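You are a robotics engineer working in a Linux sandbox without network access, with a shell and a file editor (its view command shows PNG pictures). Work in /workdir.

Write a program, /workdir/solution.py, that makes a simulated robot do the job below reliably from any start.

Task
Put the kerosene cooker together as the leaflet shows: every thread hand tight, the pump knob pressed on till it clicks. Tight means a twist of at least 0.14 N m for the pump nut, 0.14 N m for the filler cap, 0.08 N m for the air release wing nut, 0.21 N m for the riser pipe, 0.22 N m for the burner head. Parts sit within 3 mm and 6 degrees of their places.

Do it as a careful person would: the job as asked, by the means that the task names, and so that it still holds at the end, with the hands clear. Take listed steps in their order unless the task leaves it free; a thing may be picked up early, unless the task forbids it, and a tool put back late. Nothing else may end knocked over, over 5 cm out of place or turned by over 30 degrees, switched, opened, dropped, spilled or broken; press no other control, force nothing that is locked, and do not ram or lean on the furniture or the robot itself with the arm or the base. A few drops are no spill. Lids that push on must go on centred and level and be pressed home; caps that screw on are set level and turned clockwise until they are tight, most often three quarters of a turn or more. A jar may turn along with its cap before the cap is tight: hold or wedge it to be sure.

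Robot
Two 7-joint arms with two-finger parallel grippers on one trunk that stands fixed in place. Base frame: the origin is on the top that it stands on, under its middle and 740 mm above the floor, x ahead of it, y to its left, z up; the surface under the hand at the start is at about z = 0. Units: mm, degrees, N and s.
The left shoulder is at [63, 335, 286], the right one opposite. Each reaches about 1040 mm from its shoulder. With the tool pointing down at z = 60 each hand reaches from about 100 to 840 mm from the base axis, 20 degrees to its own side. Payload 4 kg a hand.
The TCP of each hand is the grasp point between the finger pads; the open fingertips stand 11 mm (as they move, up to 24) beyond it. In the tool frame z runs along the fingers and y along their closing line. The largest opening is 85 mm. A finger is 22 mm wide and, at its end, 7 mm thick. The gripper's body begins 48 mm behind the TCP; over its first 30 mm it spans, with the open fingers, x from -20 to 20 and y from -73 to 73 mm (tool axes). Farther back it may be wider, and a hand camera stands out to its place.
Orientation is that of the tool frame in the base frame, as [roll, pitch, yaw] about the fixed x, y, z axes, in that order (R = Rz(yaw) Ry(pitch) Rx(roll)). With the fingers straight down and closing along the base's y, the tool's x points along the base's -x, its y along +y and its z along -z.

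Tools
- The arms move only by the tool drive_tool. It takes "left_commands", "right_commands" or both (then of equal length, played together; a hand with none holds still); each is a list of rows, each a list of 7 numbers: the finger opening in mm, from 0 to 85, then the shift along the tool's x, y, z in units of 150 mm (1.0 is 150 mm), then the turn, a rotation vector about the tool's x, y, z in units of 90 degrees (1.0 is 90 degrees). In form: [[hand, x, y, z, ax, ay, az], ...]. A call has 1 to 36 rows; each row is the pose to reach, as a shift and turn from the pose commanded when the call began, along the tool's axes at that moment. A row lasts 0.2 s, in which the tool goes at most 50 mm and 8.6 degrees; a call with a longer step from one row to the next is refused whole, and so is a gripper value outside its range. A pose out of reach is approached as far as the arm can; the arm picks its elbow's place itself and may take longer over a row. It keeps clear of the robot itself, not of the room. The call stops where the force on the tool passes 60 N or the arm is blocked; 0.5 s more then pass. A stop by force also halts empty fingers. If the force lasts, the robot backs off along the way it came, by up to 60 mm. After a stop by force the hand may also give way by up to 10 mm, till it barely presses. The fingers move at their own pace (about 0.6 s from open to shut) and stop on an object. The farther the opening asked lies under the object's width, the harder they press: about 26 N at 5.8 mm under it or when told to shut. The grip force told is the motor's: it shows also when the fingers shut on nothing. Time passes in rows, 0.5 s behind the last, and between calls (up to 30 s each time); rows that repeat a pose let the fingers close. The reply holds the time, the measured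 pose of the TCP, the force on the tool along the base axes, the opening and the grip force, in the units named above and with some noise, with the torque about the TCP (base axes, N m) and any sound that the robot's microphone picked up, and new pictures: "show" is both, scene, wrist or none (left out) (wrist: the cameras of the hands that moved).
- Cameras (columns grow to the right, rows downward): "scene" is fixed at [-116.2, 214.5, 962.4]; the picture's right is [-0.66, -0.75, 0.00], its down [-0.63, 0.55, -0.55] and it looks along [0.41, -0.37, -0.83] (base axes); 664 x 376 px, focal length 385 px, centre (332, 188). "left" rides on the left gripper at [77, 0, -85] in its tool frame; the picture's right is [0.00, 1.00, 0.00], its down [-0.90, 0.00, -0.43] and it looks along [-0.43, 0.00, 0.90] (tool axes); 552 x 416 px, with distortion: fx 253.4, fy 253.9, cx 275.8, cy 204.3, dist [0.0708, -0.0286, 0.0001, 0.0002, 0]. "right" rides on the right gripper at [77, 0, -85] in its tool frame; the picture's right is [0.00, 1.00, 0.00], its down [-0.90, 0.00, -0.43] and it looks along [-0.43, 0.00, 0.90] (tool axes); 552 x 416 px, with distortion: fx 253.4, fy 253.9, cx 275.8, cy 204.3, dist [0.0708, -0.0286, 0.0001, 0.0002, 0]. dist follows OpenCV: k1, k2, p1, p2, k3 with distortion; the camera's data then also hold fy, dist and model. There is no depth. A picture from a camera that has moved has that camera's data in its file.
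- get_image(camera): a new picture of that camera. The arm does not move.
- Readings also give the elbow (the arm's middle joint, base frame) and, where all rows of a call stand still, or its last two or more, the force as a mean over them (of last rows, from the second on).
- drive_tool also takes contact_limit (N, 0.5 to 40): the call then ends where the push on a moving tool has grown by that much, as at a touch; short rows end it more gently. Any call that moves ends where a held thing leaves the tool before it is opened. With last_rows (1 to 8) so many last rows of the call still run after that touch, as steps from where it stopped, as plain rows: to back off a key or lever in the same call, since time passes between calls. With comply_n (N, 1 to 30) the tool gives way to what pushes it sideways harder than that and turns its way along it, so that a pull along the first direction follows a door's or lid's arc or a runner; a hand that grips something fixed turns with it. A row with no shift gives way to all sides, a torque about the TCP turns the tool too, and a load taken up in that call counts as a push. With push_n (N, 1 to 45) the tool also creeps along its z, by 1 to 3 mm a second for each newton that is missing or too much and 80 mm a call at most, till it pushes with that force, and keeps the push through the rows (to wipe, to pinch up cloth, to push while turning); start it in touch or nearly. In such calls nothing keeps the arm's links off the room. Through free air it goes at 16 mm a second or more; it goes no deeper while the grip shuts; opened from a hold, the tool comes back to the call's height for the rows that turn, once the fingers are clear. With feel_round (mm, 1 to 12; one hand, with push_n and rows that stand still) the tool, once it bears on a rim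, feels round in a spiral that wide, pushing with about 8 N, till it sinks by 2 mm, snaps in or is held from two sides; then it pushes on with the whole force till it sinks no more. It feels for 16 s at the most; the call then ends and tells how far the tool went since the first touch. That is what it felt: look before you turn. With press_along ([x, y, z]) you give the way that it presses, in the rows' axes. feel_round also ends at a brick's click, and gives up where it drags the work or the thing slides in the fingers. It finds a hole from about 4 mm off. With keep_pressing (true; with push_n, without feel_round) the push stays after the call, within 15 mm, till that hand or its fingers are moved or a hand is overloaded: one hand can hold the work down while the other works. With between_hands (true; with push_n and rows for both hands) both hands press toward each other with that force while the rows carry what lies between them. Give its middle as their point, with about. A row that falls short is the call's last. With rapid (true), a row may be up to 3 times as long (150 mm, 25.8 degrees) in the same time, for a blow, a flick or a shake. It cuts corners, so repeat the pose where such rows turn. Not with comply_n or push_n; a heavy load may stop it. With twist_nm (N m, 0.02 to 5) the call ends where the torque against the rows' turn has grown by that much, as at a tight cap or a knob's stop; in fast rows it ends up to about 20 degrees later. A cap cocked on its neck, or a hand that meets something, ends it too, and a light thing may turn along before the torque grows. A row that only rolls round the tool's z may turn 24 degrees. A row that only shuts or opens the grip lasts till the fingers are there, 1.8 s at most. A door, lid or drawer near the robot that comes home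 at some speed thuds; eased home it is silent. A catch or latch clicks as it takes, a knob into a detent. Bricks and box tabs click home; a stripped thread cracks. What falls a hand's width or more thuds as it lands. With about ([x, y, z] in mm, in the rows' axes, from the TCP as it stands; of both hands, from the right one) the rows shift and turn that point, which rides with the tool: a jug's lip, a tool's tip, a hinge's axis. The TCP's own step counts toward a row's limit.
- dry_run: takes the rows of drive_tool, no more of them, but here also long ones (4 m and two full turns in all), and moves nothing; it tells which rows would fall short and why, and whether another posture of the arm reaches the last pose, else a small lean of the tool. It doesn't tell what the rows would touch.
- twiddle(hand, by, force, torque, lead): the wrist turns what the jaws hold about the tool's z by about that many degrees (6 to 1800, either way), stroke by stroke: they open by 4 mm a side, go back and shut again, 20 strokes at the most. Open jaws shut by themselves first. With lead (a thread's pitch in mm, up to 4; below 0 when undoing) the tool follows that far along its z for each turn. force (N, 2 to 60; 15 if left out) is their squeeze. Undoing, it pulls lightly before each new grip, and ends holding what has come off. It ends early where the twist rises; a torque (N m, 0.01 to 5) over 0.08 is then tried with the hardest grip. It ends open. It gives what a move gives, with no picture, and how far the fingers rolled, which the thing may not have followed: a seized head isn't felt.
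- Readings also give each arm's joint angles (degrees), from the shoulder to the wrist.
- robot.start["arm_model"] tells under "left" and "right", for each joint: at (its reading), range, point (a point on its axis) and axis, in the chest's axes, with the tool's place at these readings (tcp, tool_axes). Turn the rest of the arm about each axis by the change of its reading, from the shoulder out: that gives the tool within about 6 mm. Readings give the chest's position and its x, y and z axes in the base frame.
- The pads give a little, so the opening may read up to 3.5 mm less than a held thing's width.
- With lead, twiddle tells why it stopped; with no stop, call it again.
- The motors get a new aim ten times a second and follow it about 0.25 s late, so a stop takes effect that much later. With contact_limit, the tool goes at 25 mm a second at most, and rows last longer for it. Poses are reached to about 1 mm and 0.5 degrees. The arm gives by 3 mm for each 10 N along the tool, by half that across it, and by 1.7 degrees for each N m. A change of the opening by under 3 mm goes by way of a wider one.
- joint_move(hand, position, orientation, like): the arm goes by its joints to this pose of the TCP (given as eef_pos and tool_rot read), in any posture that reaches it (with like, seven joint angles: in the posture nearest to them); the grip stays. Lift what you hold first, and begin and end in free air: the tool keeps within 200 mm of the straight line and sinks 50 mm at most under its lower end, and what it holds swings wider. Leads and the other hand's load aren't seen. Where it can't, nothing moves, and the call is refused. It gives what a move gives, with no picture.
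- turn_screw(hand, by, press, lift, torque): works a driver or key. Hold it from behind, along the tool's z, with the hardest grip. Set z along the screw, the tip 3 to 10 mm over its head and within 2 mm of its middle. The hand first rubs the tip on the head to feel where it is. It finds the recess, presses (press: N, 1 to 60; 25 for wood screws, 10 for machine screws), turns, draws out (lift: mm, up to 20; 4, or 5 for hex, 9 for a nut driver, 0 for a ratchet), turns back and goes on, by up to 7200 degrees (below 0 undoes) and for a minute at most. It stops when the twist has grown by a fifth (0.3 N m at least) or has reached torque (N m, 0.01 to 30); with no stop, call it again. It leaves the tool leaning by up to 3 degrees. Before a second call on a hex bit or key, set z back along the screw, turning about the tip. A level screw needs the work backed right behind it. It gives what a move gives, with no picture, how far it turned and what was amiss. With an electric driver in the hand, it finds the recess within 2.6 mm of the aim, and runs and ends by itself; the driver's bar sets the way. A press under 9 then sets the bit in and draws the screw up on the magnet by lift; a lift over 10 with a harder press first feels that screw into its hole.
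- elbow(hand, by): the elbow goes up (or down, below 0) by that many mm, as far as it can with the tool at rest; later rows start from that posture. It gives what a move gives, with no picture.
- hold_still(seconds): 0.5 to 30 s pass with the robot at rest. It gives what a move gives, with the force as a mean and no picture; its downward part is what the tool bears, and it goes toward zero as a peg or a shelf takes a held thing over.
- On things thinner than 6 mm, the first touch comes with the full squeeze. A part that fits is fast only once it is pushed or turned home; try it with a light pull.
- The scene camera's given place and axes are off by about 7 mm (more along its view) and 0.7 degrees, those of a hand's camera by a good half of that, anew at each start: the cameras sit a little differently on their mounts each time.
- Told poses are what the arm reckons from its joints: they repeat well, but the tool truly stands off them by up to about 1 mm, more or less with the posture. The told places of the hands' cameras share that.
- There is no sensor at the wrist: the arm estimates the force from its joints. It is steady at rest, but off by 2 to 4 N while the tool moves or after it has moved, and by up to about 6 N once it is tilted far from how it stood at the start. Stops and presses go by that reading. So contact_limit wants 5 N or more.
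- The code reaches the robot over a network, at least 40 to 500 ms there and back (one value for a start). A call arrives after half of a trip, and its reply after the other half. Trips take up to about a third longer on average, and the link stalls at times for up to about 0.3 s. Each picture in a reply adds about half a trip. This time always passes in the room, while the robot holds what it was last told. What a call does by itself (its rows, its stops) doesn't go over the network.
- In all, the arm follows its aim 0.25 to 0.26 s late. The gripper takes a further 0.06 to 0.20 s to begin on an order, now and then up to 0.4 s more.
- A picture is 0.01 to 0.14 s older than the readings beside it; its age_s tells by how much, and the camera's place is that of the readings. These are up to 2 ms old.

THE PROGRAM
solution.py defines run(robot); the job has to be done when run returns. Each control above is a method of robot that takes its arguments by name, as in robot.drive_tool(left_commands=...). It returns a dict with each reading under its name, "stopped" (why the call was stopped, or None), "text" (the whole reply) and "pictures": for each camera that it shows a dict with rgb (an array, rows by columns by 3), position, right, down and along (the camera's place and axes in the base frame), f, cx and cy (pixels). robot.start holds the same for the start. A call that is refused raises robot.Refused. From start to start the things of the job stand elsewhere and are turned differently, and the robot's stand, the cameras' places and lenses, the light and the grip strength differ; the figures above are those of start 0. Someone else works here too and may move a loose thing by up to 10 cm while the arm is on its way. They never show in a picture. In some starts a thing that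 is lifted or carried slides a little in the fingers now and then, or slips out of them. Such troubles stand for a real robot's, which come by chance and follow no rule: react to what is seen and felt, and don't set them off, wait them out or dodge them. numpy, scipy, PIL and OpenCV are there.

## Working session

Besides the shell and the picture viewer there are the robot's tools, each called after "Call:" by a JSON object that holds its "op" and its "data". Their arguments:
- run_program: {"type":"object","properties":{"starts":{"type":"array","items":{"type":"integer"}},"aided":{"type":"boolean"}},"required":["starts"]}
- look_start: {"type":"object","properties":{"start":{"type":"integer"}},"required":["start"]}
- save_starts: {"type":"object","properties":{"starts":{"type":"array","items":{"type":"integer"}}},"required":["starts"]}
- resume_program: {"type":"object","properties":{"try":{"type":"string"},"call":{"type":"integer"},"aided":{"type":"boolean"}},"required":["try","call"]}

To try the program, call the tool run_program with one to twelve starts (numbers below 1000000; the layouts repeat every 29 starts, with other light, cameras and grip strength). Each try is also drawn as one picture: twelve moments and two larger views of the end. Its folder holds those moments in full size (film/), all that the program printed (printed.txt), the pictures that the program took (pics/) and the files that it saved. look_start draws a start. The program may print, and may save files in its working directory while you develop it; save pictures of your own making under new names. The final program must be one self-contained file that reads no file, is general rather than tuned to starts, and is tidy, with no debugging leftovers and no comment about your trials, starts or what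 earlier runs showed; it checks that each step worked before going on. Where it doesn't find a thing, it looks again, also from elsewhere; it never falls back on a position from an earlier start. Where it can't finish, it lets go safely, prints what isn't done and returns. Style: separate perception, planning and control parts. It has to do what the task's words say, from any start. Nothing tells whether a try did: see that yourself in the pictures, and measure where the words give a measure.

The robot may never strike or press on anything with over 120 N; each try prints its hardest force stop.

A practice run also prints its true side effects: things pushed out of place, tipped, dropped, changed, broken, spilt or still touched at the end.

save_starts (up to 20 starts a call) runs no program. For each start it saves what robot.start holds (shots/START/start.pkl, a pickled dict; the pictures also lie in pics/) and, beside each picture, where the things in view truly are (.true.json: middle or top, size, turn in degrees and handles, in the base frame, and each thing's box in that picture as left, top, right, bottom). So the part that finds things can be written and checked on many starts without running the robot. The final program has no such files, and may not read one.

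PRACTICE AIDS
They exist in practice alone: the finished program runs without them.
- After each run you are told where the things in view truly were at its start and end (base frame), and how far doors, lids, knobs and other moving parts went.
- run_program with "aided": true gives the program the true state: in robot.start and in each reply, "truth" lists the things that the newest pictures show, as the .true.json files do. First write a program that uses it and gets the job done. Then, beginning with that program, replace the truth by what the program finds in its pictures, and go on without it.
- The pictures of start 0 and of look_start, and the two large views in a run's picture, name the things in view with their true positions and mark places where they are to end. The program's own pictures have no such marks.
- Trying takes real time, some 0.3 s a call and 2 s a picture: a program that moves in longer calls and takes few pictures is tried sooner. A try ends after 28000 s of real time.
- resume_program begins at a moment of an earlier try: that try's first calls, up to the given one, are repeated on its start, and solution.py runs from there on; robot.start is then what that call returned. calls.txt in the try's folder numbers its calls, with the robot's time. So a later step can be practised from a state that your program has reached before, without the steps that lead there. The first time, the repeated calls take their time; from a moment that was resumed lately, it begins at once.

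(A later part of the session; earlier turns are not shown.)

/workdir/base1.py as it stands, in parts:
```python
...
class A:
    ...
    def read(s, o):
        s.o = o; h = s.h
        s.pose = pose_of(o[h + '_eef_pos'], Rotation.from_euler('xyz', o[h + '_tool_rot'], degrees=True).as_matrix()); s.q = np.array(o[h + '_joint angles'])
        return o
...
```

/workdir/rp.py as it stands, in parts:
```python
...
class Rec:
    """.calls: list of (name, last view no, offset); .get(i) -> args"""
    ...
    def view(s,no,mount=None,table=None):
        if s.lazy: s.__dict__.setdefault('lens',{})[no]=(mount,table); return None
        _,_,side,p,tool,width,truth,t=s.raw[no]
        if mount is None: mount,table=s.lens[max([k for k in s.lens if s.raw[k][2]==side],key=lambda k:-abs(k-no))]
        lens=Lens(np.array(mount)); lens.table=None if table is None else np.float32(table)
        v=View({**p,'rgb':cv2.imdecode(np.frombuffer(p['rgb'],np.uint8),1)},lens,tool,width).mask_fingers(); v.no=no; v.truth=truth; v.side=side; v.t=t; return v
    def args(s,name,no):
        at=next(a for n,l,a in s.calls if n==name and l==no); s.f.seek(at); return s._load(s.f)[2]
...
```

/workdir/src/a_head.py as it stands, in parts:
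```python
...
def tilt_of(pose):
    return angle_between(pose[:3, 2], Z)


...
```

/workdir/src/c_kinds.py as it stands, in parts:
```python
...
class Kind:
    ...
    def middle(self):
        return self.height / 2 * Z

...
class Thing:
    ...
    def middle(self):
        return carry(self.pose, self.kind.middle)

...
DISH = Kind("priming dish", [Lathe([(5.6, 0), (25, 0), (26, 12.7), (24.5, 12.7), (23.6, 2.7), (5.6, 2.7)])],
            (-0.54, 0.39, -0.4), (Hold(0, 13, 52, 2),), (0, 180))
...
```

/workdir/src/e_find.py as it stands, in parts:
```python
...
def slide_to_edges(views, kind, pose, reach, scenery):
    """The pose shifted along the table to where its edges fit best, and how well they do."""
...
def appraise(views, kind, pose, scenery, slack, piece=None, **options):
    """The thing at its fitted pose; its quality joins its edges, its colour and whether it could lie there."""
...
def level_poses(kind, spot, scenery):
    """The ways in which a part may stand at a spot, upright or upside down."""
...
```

View /tmp/v.png

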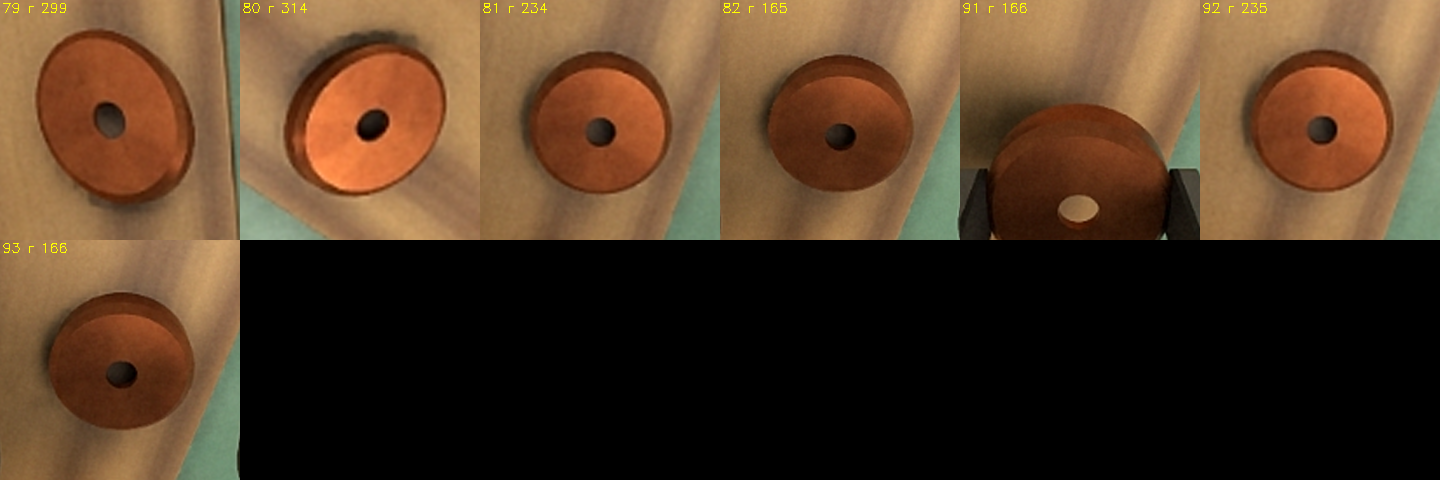

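```bash
cd /workdir; cat src/e_find.py
```

```text
# =============================================================================
# Perception: finding things
# =============================================================================

SURE, LIKELY, FAIR, DOUBTFUL, FAINT, MISSING = 0.52, 0.4, 0.33, 0.25, 0.19, 0.13     # grades of a thing's quality


def likeness(colours, colour):
    """How well colours fit one that glare may wash out or shade deepen, from 0 to 1."""
    tint = np.array(colour[:2])
    depth = np.clip(colours[..., :2] @ tint / (tint @ tint), 0.55, 1.35)
    off = np.linalg.norm(colours[..., :2] - depth[..., None] * tint, axis=-1) / (0.08 + 0.11 * np.linalg.norm(tint))
    return np.exp(-0.5 * off ** 2 - 0.5 * ((colours[..., 2] - colour[2]) / 0.65) ** 2)


def surroundings(colours, radius):
    """The median of the colours around each pixel."""
    return (cv2.medianBlur(np.uint8(np.clip(colours * 80 + 128, 0, 255)), 2 * radius + 1) - 127.5) / 80


class Chart:
    """Pictures laid out on the table around a point, as seen from above."""

    def __init__(self, views, middle, radius, step=3.0):
        self.views, self.step = views, step
        count = len(span(radius, step))
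        self.cells = (lattice(span(radius, step), span(radius, step), [0]) + [*middle[:2], 0]).reshape(count, count, 3)

    def layers(self, height):
        """For each view: the rows and columns that it covers, their colours, and which of them it shows well."""
        for view in self.views:
            steep = flat_distances(self.cells, view.eye) < 1.25 * (view.eye[2] - height)
            if steep.sum() > 100:
                window = ndimage.find_objects(steep.astype(int))[0]
                pixels = view.project(self.cells[window] + height * Z)
                yield window, sample(view.colour, pixels), steep[window] & view.shows(pixels)

    def blend(self, height, measure):
        """The mean of a measure over the views; low values count more, since what one view hides another shows."""
        total, weight = np.zeros((2, *self.cells.shape[:2]), np.float32)
        for window, colours, shown in self.layers(height):
            total[window] += shown * np.sqrt(measure(colours, shown))
            weight[window] += shown
        return (total / (weight + 0.15)) ** 2

    def oddness(self, colours, shown):
        """How much each cell differs from its surroundings."""
        nearest_shown = ndimage.distance_transform_edt(~shown, return_indices=True)[1]
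        filled = np.where(shown[..., None], colours, colours[tuple(nearest_shown)])
        return contrast(colours, surroundings(filled, int(42 / self.step)), (0.16, 0.16, 0.4))

    def peaks(self, score, apart, least):
        tops = np.argwhere((score == ndimage.maximum_filter(score, int(2 * apart / self.step))) & (score > least))
        return [(score[tuple(top)], self.cells[tuple(top)]) for top in tops]

    def outline_poses(self, kind, height, period):
        """The two poses in which a large thing's outline best parts its colour from other colours."""
        alike = self.blend(height, lambda colours, _: likeness(colours, kind.colour))
        half, found = int((kind.radius + 25) / self.step), []
        for spin in np.arange(0, period, 5):
            pose = turn(Z, spin)
            inside = np.zeros((2 * half + 1,) * 2, np.uint8)
            inside[tuple(np.round(carry(pose, kind.points)[:, :2] / self.step).astype(int).T + half)] = 1
            inside = cv2.morphologyEx(inside, cv2.MORPH_CLOSE, disc(2))
            rim = cv2.dilate(inside, disc(int(18 / self.step))) - inside
            stencil = np.float32(inside / inside.sum() - 0.7 * rim / rim.sum())
            score = cv2.filter2D(alike, -1, stencil, borderType=cv2.BORDER_CONSTANT)
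            found += [(value, shift(*cell) @ pose) for value, cell in self.peaks(score, 60, 0.5 * score.max() + 0.01)]
        poses = []
        for _, pose in sorted(found, key=lambda entry: -entry[0]):
            if all(flat_distance(carry(pose, kind.middle), carry(other, kind.middle)) > 60 for other in poses):
                poses.append(pose)
        return poses[:2]


def floor_under(points, scenery, kinds=(BOARD,)):
    """The height of the table, or of the flat things of some kinds, under each point."""
    floor = np.zeros(len(points))
    for thing in scenery:
        if thing.kind in kinds:
            footprints = carry(inverse(thing.pose), points) * [1, 1, 0] + Z
            floor[thing.kind.solids[0].distance(footprints) < 0] = thing.kind.height
    return floor


def settled(kind, pose, scenery):
    """The pose raised or lowered until the thing touches the table or the board."""
    points = carry(pose, kind.points)
    return shift(z=(floor_under(points, scenery) - points[:, 2]).max()) @ pose


def lies_flat(thing, scenery):
    """Whether a thing is so low that only fingertips that touch the ground can catch it."""
    return (thing.points[:, 2] - floor_under(thing.points, scenery)).max() < 5


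def blockers(view, kind, pose, scenery):
    """The bodies that may stand between a camera and a thing."""
    sight = beads([carry(pose, kind.middle), view.eye], 15)
    return [thing.body for thing in scenery if thing.kind not in (BOARD, STAND)
            and np.linalg.norm(sight - thing.middle, axis=1).min() < thing.kind.radius + kind.radius]


def best_views(views, kind, pose, scenery, count):
    """The views that show most of a thing, favouring near ones and different directions."""
    points, worth = carry(pose, kind.hull[::max(1, len(kind.hull) // 24)]), {}
    for view in views:
        seen = view.shows(view.project(points)) & (carry(inverse(view.pose), points)[:, 2] > 30)
        if seen.mean() > 0.4:
            seen &= ~hidden(points, view.eye, blockers(view, kind, pose, scenery))
            worth[view] = seen.mean() ** 2 / np.linalg.norm(view.eye - points.mean(0))
    chosen, middle = [], points.mean(0)
    while worth and len(chosen) < count:
        best = max(worth, key=worth.get)
        chosen.append(best)
        worth = {view: value * min(1.0, 0.6 + angle_between(view.eye - middle, best.eye - middle) / 60)
                 for view, value in worth.items() if view is not best and value > 0.3 * worth[best]}
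    return chosen


def joint_match(views, kind, pose, trials, scenery, spacing):
    """How well a thing's edges meet those in all the pictures, at each of some poses near the given one."""
    sums, counts = zip(*(edge_match(view, kind.solids, pose, trials, blockers(view, kind, pose, scenery), spacing)
                         for view in views))
    return sum(sums) / (sum(counts) + 10)


def slide_to_edges(views, kind, pose, reach, scenery):
    """The pose shifted along the table to where its edges fit best, and how well they do."""
    pixel = max(np.linalg.norm(view.eye - pose[:3, 3]) / view.focal[0] for view in views)
    step = max(1.5 * pixel, reach / 14)
    trials = shifted(pose, lattice(span(reach, step), span(reach, step), [0]))
    match = joint_match(views, kind, pose, trials, scenery, max(3.0, kind.radius / pixel / 8))
    if kind.polished:
        match += 0.5 * sheen_match(views, kind, pose, trials)
    return trials[np.argmax(match)], match.max()


def best_slide(views, kind, poses, reach, scenery):
    """Of some poses, each shifted along the table, the one that fits best."""
    return max((slide_to_edges(views, kind, pose, reach, scenery) for pose in poses), key=lambda trial: trial[1])[0]


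def colour_match(views, kind, pose, scenery):
    """The share of a thing's visible surface that has its colour."""
    every = max(1, len(kind.skin[0]) // 250)
    points, normals = carry(pose, kind.skin[0][::every]), kind.skin[1][::every] @ pose[:3, :3].T
    total = weight = 0.0
    for view in views:
        facing, pixels = (unit(view.eye - points) * normals).sum(1), view.project(points)
        rgb = sample(view.rgb, pixels)
        seen = (facing > 0.3) & view.shows(pixels) & (rgb.min(1) < 235)
        bodies = [(kind.solids, pose), *blockers(view, kind, pose, scenery)]
        seen[seen] = ~hidden((points + 0.3 * normals)[seen], view.eye, bodies)
        glaring = rgb[seen].max(1) > 245
        total += facing[seen] @ np.maximum(likeness(sample(view.colour, pixels[seen]), kind.colour), 0.35 * glaring)
        weight += facing[seen].sum()
    return (total + 1) / (weight + 4)


def refine(views, kind, pose, scenery, slack, sigmas=(2.5, 1.5, 1.0, 0.8), pivot=None):
    """Fit a thing's pose to the pictures; `slack` gives its freedom along and about the base's axes."""
    centre = shift(*carry(pose, kind.middle if pivot is None else pivot))
    front = {view: blockers(view, kind, pose, scenery) for view in views}

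    def moved(values):
        return centre @ nudge(values) @ inverse(centre) @ pose

    fit = fit_edges(lambda values: [(view, kind.solids, moved(values), front[view]) for view in views],
                    np.zeros(6), slack, sigmas)
    return moved(fit.values), fit


def appraise(views, kind, pose, scenery, slack, piece=None, **options):
    """The thing at its fitted pose; its quality joins its edges, its colour and whether it could lie there."""
    pose, fit = refine(views, kind, pose, scenery, slack, **options)
    if kind.polished:
        colour = np.clip(2.5 * sheen_match(views, kind, pose, pose[None])[0] - 0.5, 0.2, 1.15)
    else:
        colour = min(1.0, 0.35 + 0.65 * colour_match(views, piece or kind, pose, scenery) / (piece or kind).plain)
    hull = carry(pose, kind.hull)
    is_sunk = kind in SMALL_PARTS and np.mean(floor_under(hull, scenery) > hull[:, 2] + 5) > 0.1
    quality = colour * fit.support * fit.count / (fit.count + 15) * (0.75 if is_sunk else 1)
    return Thing(kind, pose, quality, fit.count)


def board_edge(kind, spot, scenery):
    """The share of the ground around a part that is board, and the direction in which that lies."""
    reach = np.linalg.norm(kind.hull[kind.hull[:, 2] < 1, :2], axis=1).max() + 8
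    ring = np.array([bearing(side) for side in range(0, 360, 6)])
    raised = floor_under(spot + reach * ring, scenery) > 0
    return raised.mean(), unit(ring[raised].sum(0))


def level_poses(kind, spot, scenery):
    """The ways in which a part may stand at a spot, upright or upside down."""
    share, _ = board_edge(kind, spot, scenery)
    floors = [0.0] * bool(share < 1) + [BOARD.height] * bool(share > 0)
    if kind is WASHER and share > 0:
        floors.append(BOARD.height + STAND.height)
    spins = np.arange(0, kind.period, 20) if kind.period else [0]
    return [shift(*spot[:2], floor + kind.middle[2]) @ turn(Z, spin) @ turn(X, tilt) @ shift(*-kind.middle)
            for tilt in kind.rests if tilt in (0, 180) for spin in spins for floor in floors]


def odd_poses(kind, spot, scenery):
    """The ways in which a part may lie on its side at a spot, or lean on the board's edge."""
    ways = [turn(Z, spin) @ turn(X, tilt) for tilt in kind.rests if tilt not in (0, 180)
            for spin in np.linspace(0, 360, int(1.1 * kind.radius), endpoint=False)]
    share, uphill = board_edge(kind, spot, scenery)
    if 0 < share < 0.65:
        ways += [turn(np.cross(uphill, Z), tilt) for tilt in (11, 18, 26)]
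    return [settled(kind, shift(*spot[:2]) @ axes @ shift(*-kind.middle), scenery) for axes in ways]


def identify(views, kind, spot, scenery, level):
    """The best account of a small part near a spot, standing level or not; None if there is none."""
    views = best_views(views, kind, settled(kind, shift(*spot[:2]), scenery), scenery, 4)
    poses = (level_poses if level else odd_poses)(kind, spot * [1, 1, 0], scenery) if views else []
    reach = 14 + kind.radius * (0.45 if level else 0.1)
    trials = sorted((slide_to_edges(views, kind, pose, reach, scenery) for pose in poses), key=lambda trial: -trial[1])
    slack = [3, 3, 0.3, 0.01, 0.01, 12] if level else [3, 3, 1.5, 6, 6, 12]
    return likeliest(appraise(views, kind, pose, scenery, slack)
                     for pose, match in trials[:3] if match > max(0.1, 0.75 * trials[0][1]))


def credible(thing):
    """Whether the pictures show a thing well enough; thin rods show few edges."""
    return thing.quality > (DOUBTFUL if thing.kind in RODS else FAIR)


def likeliest(things):
    return max(filter(None, things), key=lambda thing: thing.evidence, default=None)


def find_large(views, chart, kind, scenery, known=()):
    """The likeliest pose of a large thing that stands level on the table, or None; it may still be at a known one."""
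    height, spins = {TANK: (55, span(180, 6)), BOARD: (8, span(6, 2)), RACK: (38, span(6, 2)),
                     PAN_SUPPORT: (4, span(45, 5))}[kind]
    things = []
    for pose in (*known, *chart.outline_poses(kind, height, 90 if kind is TANK else kind.period)):
        seen = best_views(views, kind, pose, scenery, 5)
        if seen:
            pose = best_slide(seen[:3], kind, [pose @ turn(Z, spin) for spin in spins], 18, scenery)
            things.append(appraise(seen, kind, pose, scenery, [4, 4, 0.01, 0.01, 0.01, 3], sigmas=(3, 2, 1.5, 1, 0.8)))
    return max(things, key=lambda thing: thing.quality, default=None)


def in_rack(thing, scenery):
    """Whether a rod stands in a hole of the rod holder."""
    return any(cdist([thing.pose[:3, 3]], carry(rack.pose, RACK_HOLES)).min() < 10
               for rack in scenery if rack.kind is RACK)


def free_holes(scenery):
    """The feet of the holes of the rod holder in which nothing is known to stand."""
    return [foot for rack in scenery if rack.kind is RACK for foot in carry(rack.pose, RACK_HOLES)
            if all(flat_distance(thing.pose[:3, 3], foot) > 20 for thing in scenery if thing.kind in RODS)]


def standing_rod(views, kind, foot, scenery):
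    """The account of a rod that stands in a hole, or None."""
    pose = shift(*foot)
    views = best_views(views, kind, pose, scenery, 4)
    if not views:
        return None
    leans = np.array([pose @ turn([*lean, 0]) for lean in lattice(span(5, 0.5), span(5, 0.5))])
    match = joint_match(views, kind, pose, leans, scenery, 4)
    best = np.argmax(match * (1 - 0.03 * np.array([tilt_of(lean) for lean in leans])))
    return appraise(views, kind, leans[best], scenery, [1.5, 1.5, 0.3, 1, 1, 0.01], pivot=(0, 0, 0))


def find_rods(views, rack, scenery, earlier):
    """What stands in each hole of the rod holder.

    Where the pictures don't show that, it is what stood there earlier, or else perhaps a leg."""
    rods, unmoved = [], any(thing.kind is RACK and flat_distance(thing.middle, rack.middle) < 8 for thing in earlier)
    for foot in carry(rack.pose, RACK_HOLES):
        accounts = [standing_rod(views, kind, foot, scenery) for kind in RODS]
        rod = all(accounts) and likeliest(accounts)
        if rod and rod.quality > DOUBTFUL:
            rods.append(rod)
        elif not rod or rod.quality > MISSING or rod.edges < 60:
            remembered = [old for old in earlier if old.kind in RODS and flat_distance(old.middle, foot) < 20]
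            rods += remembered if unmoved else [Thing(LEG, shift(*foot), 0.0)]
< truncated lines 288-297 >
....concatenate([thing.points for thing in seen]))
        self.others = cKDTree(np.concatenate([thing.points for thing in seen if thing.kind not in (BOARD, RACK)]))
        for view in views:
            slender = contrast(view.colour, surroundings(view.colour, 12), (0.12, 0.12, 0.25)) * (view.open > 0)
            coloured = blur(slender * likeness(view.colour, RODS[kind].colour), 2.5)
            self.maps[view] = np.float32(np.dstack([slender, coloured]))

    def agreement(self, points):
        total, weight = np.zeros((*points.shape[:-1], 2)), np.zeros(points.shape[:-1])
        for view, image in self.maps.items():
            steep = flat_distances(points, view.eye) < 1.5 * (view.eye[2] - points[..., 2])
            pixels = view.project(points[steep])
            total[steep] += np.sqrt(sample(image, pixels))
            weight[steep] += view.shows(pixels)
        return (total / (weight[..., None] + 0.7)) ** 2

    def is_new(self, points):
        return self.others.query(points, distance_upper_bound=7)[0] > 7

    def seeds(self, middle, radius, count):
        """Separate points on lines of sight to the colour, each where the other views bear it out best."""
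        found = []
        for view, image in self.maps.items():
            coloured = np.ascontiguousarray(image[..., 1])
            tops = np.argwhere((coloured == cv2.dilate(coloured, disc(3))) & (coloured > 0.15))
            tops = tops[np.argsort(-coloured[tuple(tops.T)])[:200], ::-1]
            heights = np.arange(5, min(0.7 * self.length, view.eye[2] - 30), 2)
            rays = np.stack([view.on_plane(tops, height) for height in heights], 1)
            found.append(rays[np.arange(len(rays)), self.agreement(rays)[..., 1].argmax(1)])
        points = np.concatenate(found)
        scores = self.agreement(points)[:, 1] * self.is_new(points) * (flat_distances(points, middle) < radius)
        for _ in range(count):
            if scores.max(initial=0) > 0.05:
                seed = points[np.argmax(scores)]
                scores[np.linalg.norm(points - seed, axis=1) < 0.2 * self.length] = 0
                yield seed

    def line_through(self, seed, slopes):
        """The middle and direction of the likeliest rod through a point; both its halves must rest on something."""
        slope, spin = np.radians(lattice(slopes, np.arange(0, 360, 3))).T
        ways = np.c_[np.cos(slope) * np.cos(spin), np.cos(slope) * np.sin(spin), np.sin(slope)]
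        points = seed + span(self.length, self.length / 12)[:, None] * ways[:, None]
        scores = np.where(points[..., 2] < 0, -1, self.agreement(points).sum(-1) * self.is_new(points))
        gaps = np.minimum(self.known.query(points, distance_upper_bound=12)[0], points[..., 2])
        rests = ndimage.minimum_filter1d(gaps, 5, axis=1) < 12
        scores = ndimage.uniform_filter1d(scores, 13, axis=1, mode="constant")
        scores *= np.roll(rests, 4, axis=1) & np.roll(rests, -4, axis=1)
        best = np.unravel_index(np.argmax(scores), scores.shape)
        return points[best], ways[best[0]]


def rod_poses(kind, sighting, seed, scenery):
    """The ways in which a rod may stand, lie or lean so that it passes through a point."""
    def along(centre, way, tilt):
        return shift(*centre) @ turn(Z, heading(way)) @ turn(Y, tilt) @ shift(*-kind.middle)

    foot = seed * [1, 1, 0] + floor_under(seed[None], scenery, (BOARD, RACK)) * Z
    centre, way = sighting.line_through(foot + 5 * Z, [0])
    poses = [shift(*foot), *(settled(kind, along(centre, end, kind.rests[0]), scenery) for end in (way, -way))]
    if kind is LEG:
        centre, way = sighting.line_through(seed, np.arange(3, 72, 3))
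        poses += [along(centre, end, angle_between(end, Z)) for end in (way, -way)]
    return poses


def fit_rod(views, kind, pose, scenery):
    """The account of a rod near a pose, outside the rod holder."""
    if tilt_of(pose) < 10:
        pose = slide_to_edges(views, kind, pose, 10, scenery)[0]
        return appraise(views, kind, pose, scenery, [3, 3, 0.3, 0.3, 0.3, 0.01], RODS[kind], pivot=(0, 0, 0))
    free = 0.3 if abs(tilt_of(pose) - kind.rests[0]) < 1 else 3
    middle = shift(*carry(pose, kind.middle))
    turned = [middle @ turn(Z, spin) @ inverse(middle) @ pose for spin in span(6, 3)]
    pose = best_slide(views, kind, turned, 10, scenery)
    trials = shifted(pose, np.outer(span(0.15 * kind.height, 1), pose[:3, 2]))
    pose = trials[np.argmax(joint_match(views, kind, pose, trials, scenery, 1.5))]
    return appraise(views, kind, pose, scenery, [3, 3, free, free, free, 3], RODS[kind], sigmas=(4, 2.5, 1.5, 1, 0.8))


def find_stray_rod(views, kind, middle, radius, scenery):
    """The likeliest pose of a rod within a radius of a point, other than the known ones; or None."""
    sighting, things = RodSighting(views, kind, scenery), []
    for seed in sighting.seeds(middle, radius, 12):
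        for pose in rod_poses(kind, sighting, seed, scenery):
            seen = best_views(views, kind, pose, scenery, 4)
            things += [fit_rod(seen, kind, pose, scenery)] if seen else []
    return likeliest(thing for thing in things if sighting.is_new(thing.middle) and thing.points[:, 2].min() > -6)


def find_small(views, chart, kinds, scenery, is_open, mirages):
    """Match small parts to the places where something of their colour stands out from the table or the board.

    A match counts for less far from the parts board, on the washer's stand, and where it was a mirage before."""
    def plausibility(kind, spot):
        astray = min((flat_distance(spot, thing.middle) for thing in scenery if thing.kind is BOARD), default=0)
        doubts = sum(mirage.kind is kind and flat_distance(mirage.middle, spot) < 35 for mirage in mirages)
        doubts += kind is not WASHER and any(thing.kind is STAND and flat_distance(thing.middle, spot) < 15
                                             for thing in scenery)
        return 0.7 ** (doubts + np.clip((astray - 400) / 250, 0, 1))

    def account(kind, spot, level):
        thing = identify(views, kind, spot, scenery, level)
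        if thing:
            thing.quality *= plausibility(kind, thing.middle)
        return thing

    def blurred(height, measure, size):
        return blur(chart.blend(height, measure), size / chart.step)

    odd, untried = {height: blurred(height, chart.oddness, 7) for height in (10, 24)}, {}
    for kind in kinds:
        alike = {height: blurred(height, lambda colours, _: likeness(colours, kind.colour), 5) for height in odd}
        peaks = chart.peaks(np.maximum(*(odd[height] * alike[height] for height in odd)), 20, 0.03)
        peaks.sort(key=lambda peak: -peak[0] * plausibility(kind, peak[1]) ** 2)
        spots = [cell for _, cell in peaks if is_open(cell)]
        untried[kind] = {True: spots, False: spots}
    found, offers = [], []
    for level, count, least in ((True, 7, SURE), (False, 5, SURE), (True, 20, LIKELY), (False, 8, DOUBTFUL)):
        for kind in kinds:
            if all(thing.kind is not kind for thing in found):
                free = [spot for spot in untried[kind][level]
                        if all(flat_distance(spot, thing.middle) > 0.6 * thing.kind.radius + 8 for thing in found)]
                offers += [account(kind, spot, level) for spot in free[:count]]
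                untried[kind][level] = free[count:]
        for offer in sorted(filter(None, offers), key=lambda thing: -thing.quality):
            if offer.quality > least and not any(offer.kind is thing.kind or overlap(offer, thing) for thing in found):
                found.append(offer)
    return found


def overlap(a, b):
    """Whether two small things are too near each other for both to be real."""
    return flat_distance(a.middle, b.middle) < 0.5 * (a.kind.radius + b.kind.radius)


def stand_under(thing, scenery):
    """The little stand that a washer lies on, if it does and that isn't known yet."""
    is_raised = thing.kind is WASHER and BOARD.height + 4 < thing.pose[2, 3] < 2 * BOARD.height + 4
    if not is_raised or any(other.kind is STAND and overlap(other, thing) for other in scenery):
        return []
    return [Thing(STAND, pose_of((*thing.middle[:2], BOARD.height), board.pose[:3, :3]))
            for board in scenery if board.kind is BOARD]


def mouth_match(view, pose):
    """How clearly a picture shows the inner cap's mouth where a pose has it; below 0 if it should, but doesn't."""
    points, _, pixels, normals = contour(view, INNER_CAP.solids, pose, spacing=1.5)
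    lip, facing = np.linalg.norm(points, axis=1) < BORE + 0.1, -unit(carry(inverse(pose), view.eye))[2]
    if facing < 0.15 or lip.sum() < 15:
        return 0.0
    offset, clarity = nearest_edges(view, pixels[lip], normals[lip], 1.0)
    return np.mean(clarity * np.exp(-0.5 * offset ** 2)) + 0.25 * facing - 0.64


def right_way_round(views, cap, scenery):
    """The account of the inner cap, turned end for end if its mouth shows that; its outline hardly does."""
    flipped = cap.pose @ shift(*2 * cap.kind.middle) @ turn(X, 180)
    slack = [3, 3, 0.3, 0.01, 0.01, 5] if cap.is_level else [3, 3, 1.5, 4, 4, 5]
    other = appraise(views, cap.kind, flipped, scenery, slack)
    lead = sum(mouth_match(view, other.pose) - mouth_match(view, cap.pose) for view in views)
    return Thing(cap.kind, other.pose, max(cap.quality, other.quality), other.edges) if lead > 0.06 else cap


def find_again(views, thing, scenery):
    """The account that near views give of a part at the place where it is thought to be, or None."""
    kind, pose = thing.kind, thing.pose
    if kind in RODS and in_rack(thing, scenery):
        return standing_rod(views, kind, pose[:3, 3], scenery)
    if kind in RODS:
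        same = fit_rod(views, kind, pose, scenery)
        if same.quality >= SURE or len(views) == 1:
            return same
        return likeliest([same, find_stray_rod(views, kind, thing.middle, kind.radius + 20, scenery)])
    slack = [3, 3, 0.3, 0.01, 0.01, 5] if thing.is_level or kind is PAN_SUPPORT else [3, 3, 1.5, 4, 4, 5]
    same, rival = appraise(views, kind, slide_to_edges(views, kind, pose, 10, scenery)[0], scenery, slack), None
    if kind in SMALL_PARTS:
        rival = identify(views, kind, thing.middle, scenery, True)
        on_edge = 0 < board_edge(kind, thing.middle, scenery)[0] < 1
        if on_edge or not thing.is_level or likeliest([same, rival]).quality < SURE + 0.1:
            rival = likeliest([rival, identify(views, kind, thing.middle, scenery, False)])
    trust = 1 + 0.7 * np.clip(thing.quality - LIKELY, 0, 0.35)
    best = rival if rival and rival.evidence > trust * same.evidence else same
    return right_way_round(views, best, scenery) if kind is INNER_CAP else best


def follow_up(view, thing, scenery):
    """The account of a part from a new near view, and from the earlier ones unless it was moved since; or None."""
    views = (*thing.views[-3:], view)
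    seen = find_again(views, thing, scenery)
    if seen and thing.views:
        latest = appraise([view], thing.kind, seen.pose, scenery, [0.5, 0.5, 0.3, 0.01, 0.01, 0.01]).quality
        alone = find_again([view], thing, scenery) if latest < LIKELY else None
        if latest < MISSING or alone and alone.quality > max(LIKELY, 1.8 * latest):
            seen, views = alone, (view,)
    return seen and Thing(seen.kind, seen.pose, seen.quality, seen.edges, views)


def find_in_hand(view, kind, held, scenery):
    """The account of a part between the pads, in the tool's frame: as it was, slid downward, or turned.

    Where the fingers hide nearly all of it, these can't be told apart, and it is taken to be as it was."""
    def appraised(trials, slack):
        pose = trials[np.argmax(edge_match(view, kind.solids, view.tool @ held, view.tool @ trials, (), 3)[0])]
        fit = fit_edges(lambda v: [(view, kind.solids, view.tool @ nudge(v) @ pose, front)],
                        np.zeros(6), slack, (2, 1.2, 0.8, 0.8), swell=0.3)
        return Thing(kind, nudge(fit.values) @ pose, fit.support, fit.count)

    front, down = blockers(view, kind, view.tool @ held, scenery), unit(-view.tool[2, :3] * [1, 0, 1])
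    lean, pitch = 0.15 if kind.radius > 38 else 0.01, min(2.5, 100 / kind.radius)
    steady = appraised(held[None], [0.3, 0.3, 0.3, lean, lean, lean])
    if steady.edges < 30:
        return steady
    slides = shifted(held, np.outer(np.arange(0 if kind in RODS else -3, 16, 0.5), down))
    slid = appraised(slides, [0.2, 0.3, 0.8, lean, lean, lean])
    pivots = lattice(span(6, 1), np.arange(-8, 17), span(8 * pitch, pitch))
    turns = np.array([shift(x, 0, z) @ turn(Y, angle) @ held for x, z, angle in pivots])
    turned = appraised(turns, [1, 0.3, 1, lean, 1, lean])
    chance = 1 / math.sqrt(steady.edges + 1)
    handicaps = {steady: 0.02 if kind is LEG else 0,
                 slid: 0 if kind is LEG else 0.5 * chance,
                 turned: 0.2 if kind in RODS else 1.2 * chance}
    return max(handicaps, key=lambda thing: thing.quality - handicaps[thing])


def find_cooker(view, tank, parts, others):
    """The account of the tank, near its last pose; `parts` are on it, each as (kind, pose on the tank)."""
    def moved(start, values):
        return start @ shift(*values[:3]) @ turn(Z, values[3])

    def appraised(start):
        def scene(values):
            bodies = [(kind.solids, moved(start, values) @ place) for kind, place in [(TANK, np.eye(4)), *parts]]
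            return [(view, *body, others + bodies[:k] + bodies[k + 1:]) for k, body in enumerate(bodies)]

        fit = fit_edges(scene, np.zeros(4), [2, 2, 0.2, 1.5], spacing=3.5)
        return Thing(TANK, moved(start, fit.values), fit.support, fit.count)

    tank = shift(z=-tank[2, 3]) @ tank
    found = appraised(tank)
    for reach, turns in ((14, span(12, 2)), (110, span(45, 5))):
        if found.quality < LIKELY:
            spots = lattice(span(reach - 14, 28), span(reach - 14, 28), [0])
            trials = [shift(*spot) @ tank @ turn(Z, spin) for spot in spots for spin in turns]
            found = max(found, appraised(best_slide([view], TANK, trials, 14, [])), key=lambda thing: thing.quality)
    return found


def find_on_cooker(views, kind, seat, scenery):
    """The account of a part that should be on its seat, where it may stand too high or be turned."""
    turned = [seat @ turn(Z, spin) for spin in (span(90, 10) if kind.period == 180 else [0])]
    lifts = lattice([0], [0], np.arange(17.0))
    matches = np.array([joint_match(views, kind, pose, shifted(pose, lifts), scenery, 3) for pose in turned])
    spin, lift = np.unravel_index(np.argmax(matches), matches.shape)
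    home, high = (appraise(views, kind, pose, scenery, [0.7, 0.7, 1, 1, 1, 4], pivot=(0, 0, 0))
                  for pose in (turned[np.argmax(matches[:, :2].max(1))], shift(z=lift) @ turned[spin]))
    return high if high.quality > 1.15 * home.quality + 0.03 else home
```

```bash
cd /workdir; cat pre.py; cat > c22.py <<'E'
exec(open('rp.py').read())
R=Rec('031_start126')
for no in (81,82,92,93):
    views,thing,sc=R.args('find_again',no)
    for vs in ([views[-1]],views):
        out=[]
        for pose in level_poses(DISH,thing.middle*[1,1,0],sc):
            p,m=slide_to_edges(vs,DISH,pose,20,sc)
            t=appraise(vs,DISH,p,sc,[3,3,0.3,0.01,0.01,12])
            out.append(f'tilt{tilt_of(p):.0f} z{t.middle[2]:.1f} m{m:.2f} q{t.quality:.2f} n{t.edges} ev{t.evidence:.2f}')
        print(no,len(vs),out)
views=[R.view(79),R.view(80)]
for vs in ([views[0]],[views[1]],views):
    out=[]
    for pose in level_poses(DISH,thing.middle*[1,1,0],sc):
        p,m=slide_to_edges(vs,DISH,pose,20,sc)
        t=appraise(vs,DISH,p,sc,[3,3,0.3,0.01,0.01,12])
        out.append(f'tilt{tilt_of(p):.0f} z{t.middle[2]:.1f} m{m:.2f} q{t.quality:.2f} n{t.edges} ev{t.evidence:.2f}')
    print(len(vs),out)
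E
python c22.py; cat src/d_view.py
```

```text
for _f in ['a_head','b_shapes','c_hand','c_kinds','d_view','e_calib','e_find','f_kin','g_room','i_route','j_survey','k_grasp','l_arm','m_bench','n_job']: exec(open(f'src/{_f}.py').read())
exec(open('dev.py').read())
np.set_printoptions(precision=2,suppress=True,linewidth=170)
def load(run):
    S=pickle.load(open(f'runs/{run}/shots.pkl','rb')); lenses={}; out=[]
    for s in S:
        p=dict(s['picture'])
        if p['rgb'].ndim<3: p['rgb']=cv2.imdecode(p['rgb'],1)
        lens=lenses.setdefault(s['side'],Lens(s['mount']))
        v=View(p,lens,s['tool'],s['width']).mask_fingers(); v.tag=s['tag']; v.side=s['side']; v.truth=s['truth']; out.append(v)
    for h,l in lenses.items(): l.learn_table([v for v in out if v.side==h and v.tag=='first'] or [v for v in out if v.side==h])
    return out
def show_map(a,shape=Room.SHAPE,top=320):
    im=cv2.applyColorMap(np.clip(a.reshape(shape)/top*255,0,255).astype(np.uint8),cv2.COLORMAP_TURBO)
    return cv2.resize(im[::-1,::-1],None,fx=2,fy=2,interpolation=cv2.INTER_NEAREST)

KINDS={k.name:k for k in globals().copy().values() if isinstance(k,Kind)}; KINDS['cooker tank']=TANK
def truths(vs):
    T={}
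    for v in vs:
        for t in v.truth or []:
            if t['name'] in KINDS: T[(t['name'],tuple(t['centre']))]=t
    return list(T.values())
def verdict(th,T):
    if th is None: return 'NONE'
    c=[t for t in T if KINDS[t['name']] is th.kind]
    if not c: return f'{th.kind.name[:9]} q{th.quality:.2f} ?'
    t=min(c,key=lambda t:flat_distance(t['centre'],th.middle)); d=np.linalg.norm(th.middle-t['centre']); dt=tilt_of(th.pose)-t['tilt']
    dy=wrapped(heading(th.pose[:3,0])-t['yaw']+(90 if th.kind is BOARD else 0),th.kind.period) if th.kind.period else 0
    return f"{th.kind.name[-9:]} q{th.quality:.2f} d{d:.0f}"+(f' TILT{tilt_of(th.pose):.0f}/{t["tilt"]}' if t['tilt'] or abs(dt)>3 else '')+(f' yaw{dy:.0f}' if abs(dy)>1.5 else '')
def load_cal(r):
    al=load(r); sc,m=pickle.load(open(f'runs/{r}/large.pkl','rb'))
    for v in al: v.lens.mount=m[v.side]
    return al,[Thing(KINDS[n],p) for n,p in sc]
81 1 ['tilt0 z14.3 m0.51 q0.47 n235 ev2.41', 'tilt180 z14.3 m0.65 q0.61 n139 ev2.47']
81 1 ['tilt0 z14.3 m0.51 q0.47 n235 ev2.41', 'tilt180 z14.3 m0.65 q0.61 n139 ev2.47']
82 1 ['tilt0 z14.4 m0.37 q0.37 n329 ev2.13', 'tilt180 z14.3 m0.49 q0.48 n197 ev2.15']
82 2 ['tilt0 z14.4 m0.44 q0.42 n563 ev2.78', 'tilt180 z14.3 m0.59 q0.56 n336 ev2.94']
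92 1 ['tilt0 z14.3 m0.51 q0.48 n234 ev2.44', 'tilt180 z14.3 m0.66 q0.62 n139 ev2.49']
92 1 ['tilt0 z14.3 m0.51 q0.48 n234 ev2.44', 'tilt180 z14.3 m0.66 q0.62 n139 ev2.49']
93 1 ['tilt0 z14.4 m0.36 q0.36 n329 ev2.07', 'tilt180 z14.3 m0.48 q0.46 n197 ev2.08']
93 2 ['tilt0 z14.4 m0.44 q0.41 n563 ev2.77', 'tilt180 z14.2 m0.58 q0.57 n336 ev2.99']
1 ['tilt0 z14.3 m0.50 q0.48 n181 ev2.30', 'tilt180 z14.3 m0.62 q0.57 n109 ev2.14']
1 ['tilt0 z14.3 m0.53 q0.49 n174 ev2.32', 'tilt180 z14.3 m0.67 q0.59 n104 ev2.19']
2 ['tilt0 z14.2 m0.53 q0.50 n355 ev2.93', 'tilt180 z14.4 m0.68 q0.60 n213 ev2.74']


# =============================================================================
# Perception: pictures, and fitting models to them
# =============================================================================

TABLE_TINT = np.float32([0.23, 0.10])


class Lens:
    """Where a camera sits on what carries it, and how it sees the colour of the table."""

    def __init__(self, mount):
        self.mount, self.table = mount, None

    def learn_table(self, views):
        tints = np.concatenate([view.tint[view.open > 0] for view in views])
        self.table = np.median(tints[tints[:, 0] > 0.7 * np.percentile(tints[:, 0], 92)], axis=0)


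def camera_pose(picture):
    axes = np.array([picture["right"], picture["down"], picture["along"]]).T
    return pose_of(picture["position"], Rotation.from_matrix(axes).as_matrix())


class View:
    """A picture, with the pose of the tool that carried the camera and the opening of its fingers."""

    def __init__(self, picture, lens, tool=np.eye(4), width=None):
        self.lens, self.tool, self.width = lens, tool, width
        self.focal = np.array([picture["f"], picture.get("fy", picture["f"])])
        self.centre = np.array([picture["cx"], picture["cy"]]) - 0.5
        self.radial = np.array(picture.get("dist", (0, 0)))[:2]
        self.rgb = blur(np.asarray(picture["rgb"], np.float32), 0.6)
        self.open = np.zeros(self.rgb.shape[:2], np.uint8)
        self.open[3:-3, 3:-3] = 255

    @property
    def pose(self):
        return self.tool @ self.lens.mount

    @property
    def eye(self):
        return self.pose[:3, 3]

    def project(self, points):
        local = carry(inverse(self.pose), points)
        xy = np.clip(local[..., :2] / np.maximum(local[..., 2:], 1e-3), -4, 4)
        r2 = np.minimum((xy ** 2).sum(-1, keepdims=True), 2.2)
        return xy * (1 + self.radial[0] * r2 + self.radial[1] * r2 ** 2) * self.focal + self.centre

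    def rays(self, pixels):
        bent = (np.asarray(pixels, float) - self.centre) / self.focal
        xy = bent
        for _ in range(5):
            r2 = (xy ** 2).sum(-1, keepdims=True)
            xy = bent / (1 + self.radial[0] * r2 + self.radial[1] * r2 ** 2)
        return unit(np.concatenate([xy, np.ones_like(xy[..., :1])], -1)) @ self.pose[:3, :3].T

    def on_plane(self, pixels, height):
        rays = self.rays(pixels)
        return self.eye + rays * (height - self.eye[2]) / np.minimum(rays[..., 2:], -1e-3)

    def shows(self, pixels):
        return sample(self.open, pixels) > 250

    def silhouette(self, clouds, margin):
        """A mask over the convex hulls of some sets of points."""
        mask = np.zeros_like(self.open)
        for cloud in clouds:
            hull = cv2.convexHull(np.round(self.project(cloud) * 8).astype(np.int32))
            cv2.fillConvexPoly(mask, hull, 255, shift=3)
        return cv2.dilate(mask, disc(margin)) > 0

    def mask_fingers(self):
        self.open[self.silhouette([carry(self.tool, plate.corners) for plate in fingers(self.width)], 2)] = 0
        return self

    @property
    def tint(self):
        """The logarithms of green over red and of green over blue."""
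        logs = np.log(blur(self.rgb, 1.0) + 6)
        return logs[..., 1:2] - logs[..., ::2]

    @cached_property
    def bare(self):
        """A mask of the bare table: patches of its colour, with the glare that they shade into."""
        green, blue = np.moveaxis(self.tint - self.lens.table * [0, 1], 2, 0).astype(np.float32)
        green /= self.lens.table[0]
        bright = np.log(blur(self.rgb[..., 1], 1.0) + 25)
        steep = [np.hypot(*np.gradient(blur(image, 1.0))) for image in (green, bright)]
        smooth = self.open * ((green > 0.15) & (np.abs(blue) < 0.17) & (steep[0] < 0.045) & (steep[1] < 0.05))
        count, patches = cv2.connectedComponents(cv2.morphologyEx(smooth, cv2.MORPH_OPEN, disc(3)), connectivity=4)
        sure = ndimage.mean(green > 0.78, patches, np.arange(count)) > 0.3
        sure[0] = False
        return cv2.dilate(np.uint8(255) * sure[patches], disc(1))

    @cached_property
    def colour(self):
        """The tint against grey, and the logarithm of the brightness against that of the table nearby."""
        bright, bare = np.log(self.rgb[..., 1] + 6), np.float32(self.bare[::8, ::8] > 0)
        level = (blur(bare * bright[::8, ::8], 7) + 0.01 * np.median(bright)) / (blur(bare, 7) + 0.01)
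        shade = bright - cv2.resize(level, bright.shape[::-1])
        return np.dstack([self.tint - self.lens.table + TABLE_TINT, shade]).astype(np.float32)

    @cached_property
    def flow(self):
        """The strength of edges with twice their direction, as two channels."""
        gx, gy = (cv2.Sobel(self.rgb, cv2.CV_32F, *d, scale=0.25) for d in ((1, 0), (0, 1)))
        tensor = np.dstack([(gx * gx - gy * gy).sum(2), 2 * (gx * gy).sum(2)])
        tensor /= (self.rgb.mean(2, keepdims=True) + 40) ** 2
        tensor /= np.linalg.norm(tensor, axis=2, keepdims=True) + 0.12 ** 2
        return blur(tensor * (self.open[..., None] > 0), 1.0)


def blur(image, sigma):
    return cv2.GaussianBlur(image, (0, 0), sigma)


def disc(radius):
    return cv2.getStructuringElement(cv2.MORPH_ELLIPSE, (2 * radius + 1,) * 2)


def sample(image, pixels):
    """The image at an array of pixel positions, interpolated."""
    flat = np.asarray(pixels, np.float32).reshape(-1, 2)
    count = len(flat)
    grid = np.zeros((count // 512 + 1, 512, 2), np.float32)
    grid.reshape(-1, 2)[:count] = flat
    values = cv2.remap(image, grid, None, cv2.INTER_LINEAR).reshape(-1, *image.shape[2:])[:count]
    return values.reshape(np.shape(pixels)[:-1] + image.shape[2:])


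def contour(view, solids, pose, others=(), spacing=2.5):
    """A body's visible edge points and outward directions in its own frame, and their pixels and normals."""
    eye = carry(inverse(pose), view.eye)
    step = spacing * np.linalg.norm(eye) / view.focal[0]
    points, tangents, outward = map(np.concatenate, zip(*(solid.edges(eye, step) for solid in solids)))
    pixels = view.project(carry(pose, points))
    keep = view.shows(pixels)
    keep[keep] = ~hidden(carry(pose, points + 0.25 * outward)[keep], view.eye, [(solids, pose), *others])
    points, pixels = points[keep], pixels[keep]
    along = unit(view.project(carry(pose, points + 0.1 * tangents[keep])) - pixels)
    return points, outward[keep], pixels, along[:, ::-1] * [1, -1]


def edge_match(view, solids, pose, trials, others, spacing):
    """How well a body's edges meet the picture's at each of some poses near the given one: (sums, count)."""
    points, _, _, normals = contour(view, solids, pose, others, spacing)
    wanted = np.c_[normals[:, 0] ** 2 - normals[:, 1] ** 2, 2 * normals.prod(1)]
    return (sample(view.flow, view.project(spread(trials, points))) * wanted).sum((1, 2)), len(points)


def contrast(colours, others, scale=0.08):
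    """How clearly some colours differ from others, from 0 to 1."""
    off = (((colours - others) / scale) ** 2).sum(-1)
    return off / (off + 1)


def sheen_match(views, kind, pose, trials):
    """How much a patch looks like a polished part, at each of some poses near the given one.

    That is grey wherever it mirrors the room, and stands on plain ground that it differs from or outshines."""
    points, normals = (values[::5] for values in kind.skin)
    body, matches = [(kind.solids, np.eye(4))], []
    for view in views:
        eye = carry(inverse(pose), view.eye)
        sight = unit(eye - points)
        facing = (sight * normals).sum(1, keepdims=True)
        upward = (2 * facing * normals - sight) @ pose[2, :3] > 0.25
        mirror = points[(facing[:, 0] > 0.2) & upward & ~hidden(points + 0.3 * normals, eye, body)]
        rim, outward = contour(view, kind.solids, pose, spacing=3)[:2]
        halo = rim + (2 + 2 * np.linalg.norm(eye) / view.focal[0]) * outward
        halo = halo[~hidden(halo + 40 * unit(halo - eye), eye, body)]
        clouds = [cloud[view.shows(view.project(carry(pose, cloud)))] for cloud in (mirror, halo)]
        if min(map(len, clouds)) > 2:
            inside, around = (sample(view.colour, view.project(spread(trials, cloud))) for cloud in clouds)
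            own, ground = (np.median(colours, axis=1, keepdims=True) for colours in (inside, around))
            grey = np.exp(-0.5 * (np.linalg.norm(inside[..., :2], axis=-1) / 0.16) ** 2)
            glint = np.clip(np.percentile(inside[..., 2], 95, axis=1) - around[..., 2].max(1), 0, 0.6)
            alike = (1 - contrast(around, own, (0.06, 0.06, 0.2))).mean(1) * (1 - glint)
            clutter = np.minimum(contrast(around[..., :2], ground[..., :2]), contrast(around[..., :2], WOOD[:2]) + 0.1)
            off = np.abs(own[:, 0, 2] - kind.colour[2])
            matches.append(grey.mean(1) - 2 * alike - 0.5 * clutter.mean(1) - 0.3 * off)
    return np.maximum(0, np.mean(matches or [np.zeros(len(trials))], axis=0))


def nearest_edges(view, pixels, normals, sigma):
    """For each pixel: how far along its normal the likeliest edge lies, and how clear it is (0 to 1)."""
    steps = span(math.ceil(2.5 * sigma) + 1, 0.5)
    line = pixels[:, None] + steps[:, None] * normals[:, None]
    along = (normals[:, ::-1] * [1, -1])[:, None]
    profile = sum(sample(view.rgb, line + k * along) for k in (-1, 0, 1)) / 3
    slope = np.linalg.norm(profile[:, 2:] - profile[:, :-2], axis=-1) / (profile[:, 1:-1].mean(-1) + 40)
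    before, here, after = slope[:, :-2], slope[:, 1:-1], slope[:, 2:]
    clarity = here ** 2 / (here ** 2 + 0.06 ** 2) * ((here >= before) & (here > after)) * view.shows(line[:, 2:-2])
    best = np.argmax(clarity * here ** 0.25 * np.exp(-0.5 * (steps[2:-2] / sigma) ** 2), axis=1)
    pick = np.arange(len(pixels)), best
    fine = (before[pick] - after[pick]) / np.minimum(before[pick] - 2 * here[pick] + after[pick], -1e-9) / 2
    return steps[2:-2][best] + 0.5 * np.clip(fine, -0.5, 0.5), clarity[pick]


@dataclass
class Fit:
    values: np.ndarray
    support: float      # the share of the model's edges that the pictures confirm
    count: int


def fit_edges(scene, start, slack, sigmas=(3, 2, 1.2, 0.8, 0.8), spacing=2.5, swell=0.01):
    """Adjust some values until the edges of bodies meet those in the pictures.

    scene(values) lists (view, solids, their pose, bodies in front); slack tells how far each value
    is expected to be from its start, and swell how much thicker or thinner the bodies may look."""
    start, slack = np.append(start, 0.0), np.append(slack, swell)
    values = start.copy()
    miss = clarity = np.zeros(0)
    for sigma in sigmas:
        found = []
        for view, solids, pose, others in scene(values[:-1]):
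            points, outward, pixels, normals = contour(view, solids, pose, others, spacing)
            offset, clear = nearest_edges(view, pixels, normals, sigma)
            found.append((points, outward, normals, (pixels * normals).sum(1) + offset, clear))

        def misses(trial):
            return np.concatenate([
                (view.project(carry(pose, points + trial[-1] * outward)) * normals).sum(1) - goal
                for (view, _, pose, _), (points, outward, normals, goal, _) in zip(scene(trial[:-1]), found)])

        clarity, miss = np.concatenate([entry[-1] for entry in found]), misses(values)
        jacobian = np.array([(misses(values + 0.01 * e) - miss) / 0.01 for e in np.eye(len(values))]).T
        for _ in range(4):
            weight = clarity / (1 + (miss / (0.6 * sigma)) ** 2) ** 2
            info = jacobian.T @ (weight[:, None] * jacobian) + np.diag(slack ** -2.0)
            step = -np.linalg.solve(info, jacobian.T @ (weight * miss) + (values - start) / slack ** 2)
            values, miss = values + step, miss + jacobian @ step
    support = float(np.mean(clarity * np.exp(-0.5 * (miss / 0.8) ** 2))) if len(miss) else 0.0
    return Fit(values[:-1], support, len(miss))
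```

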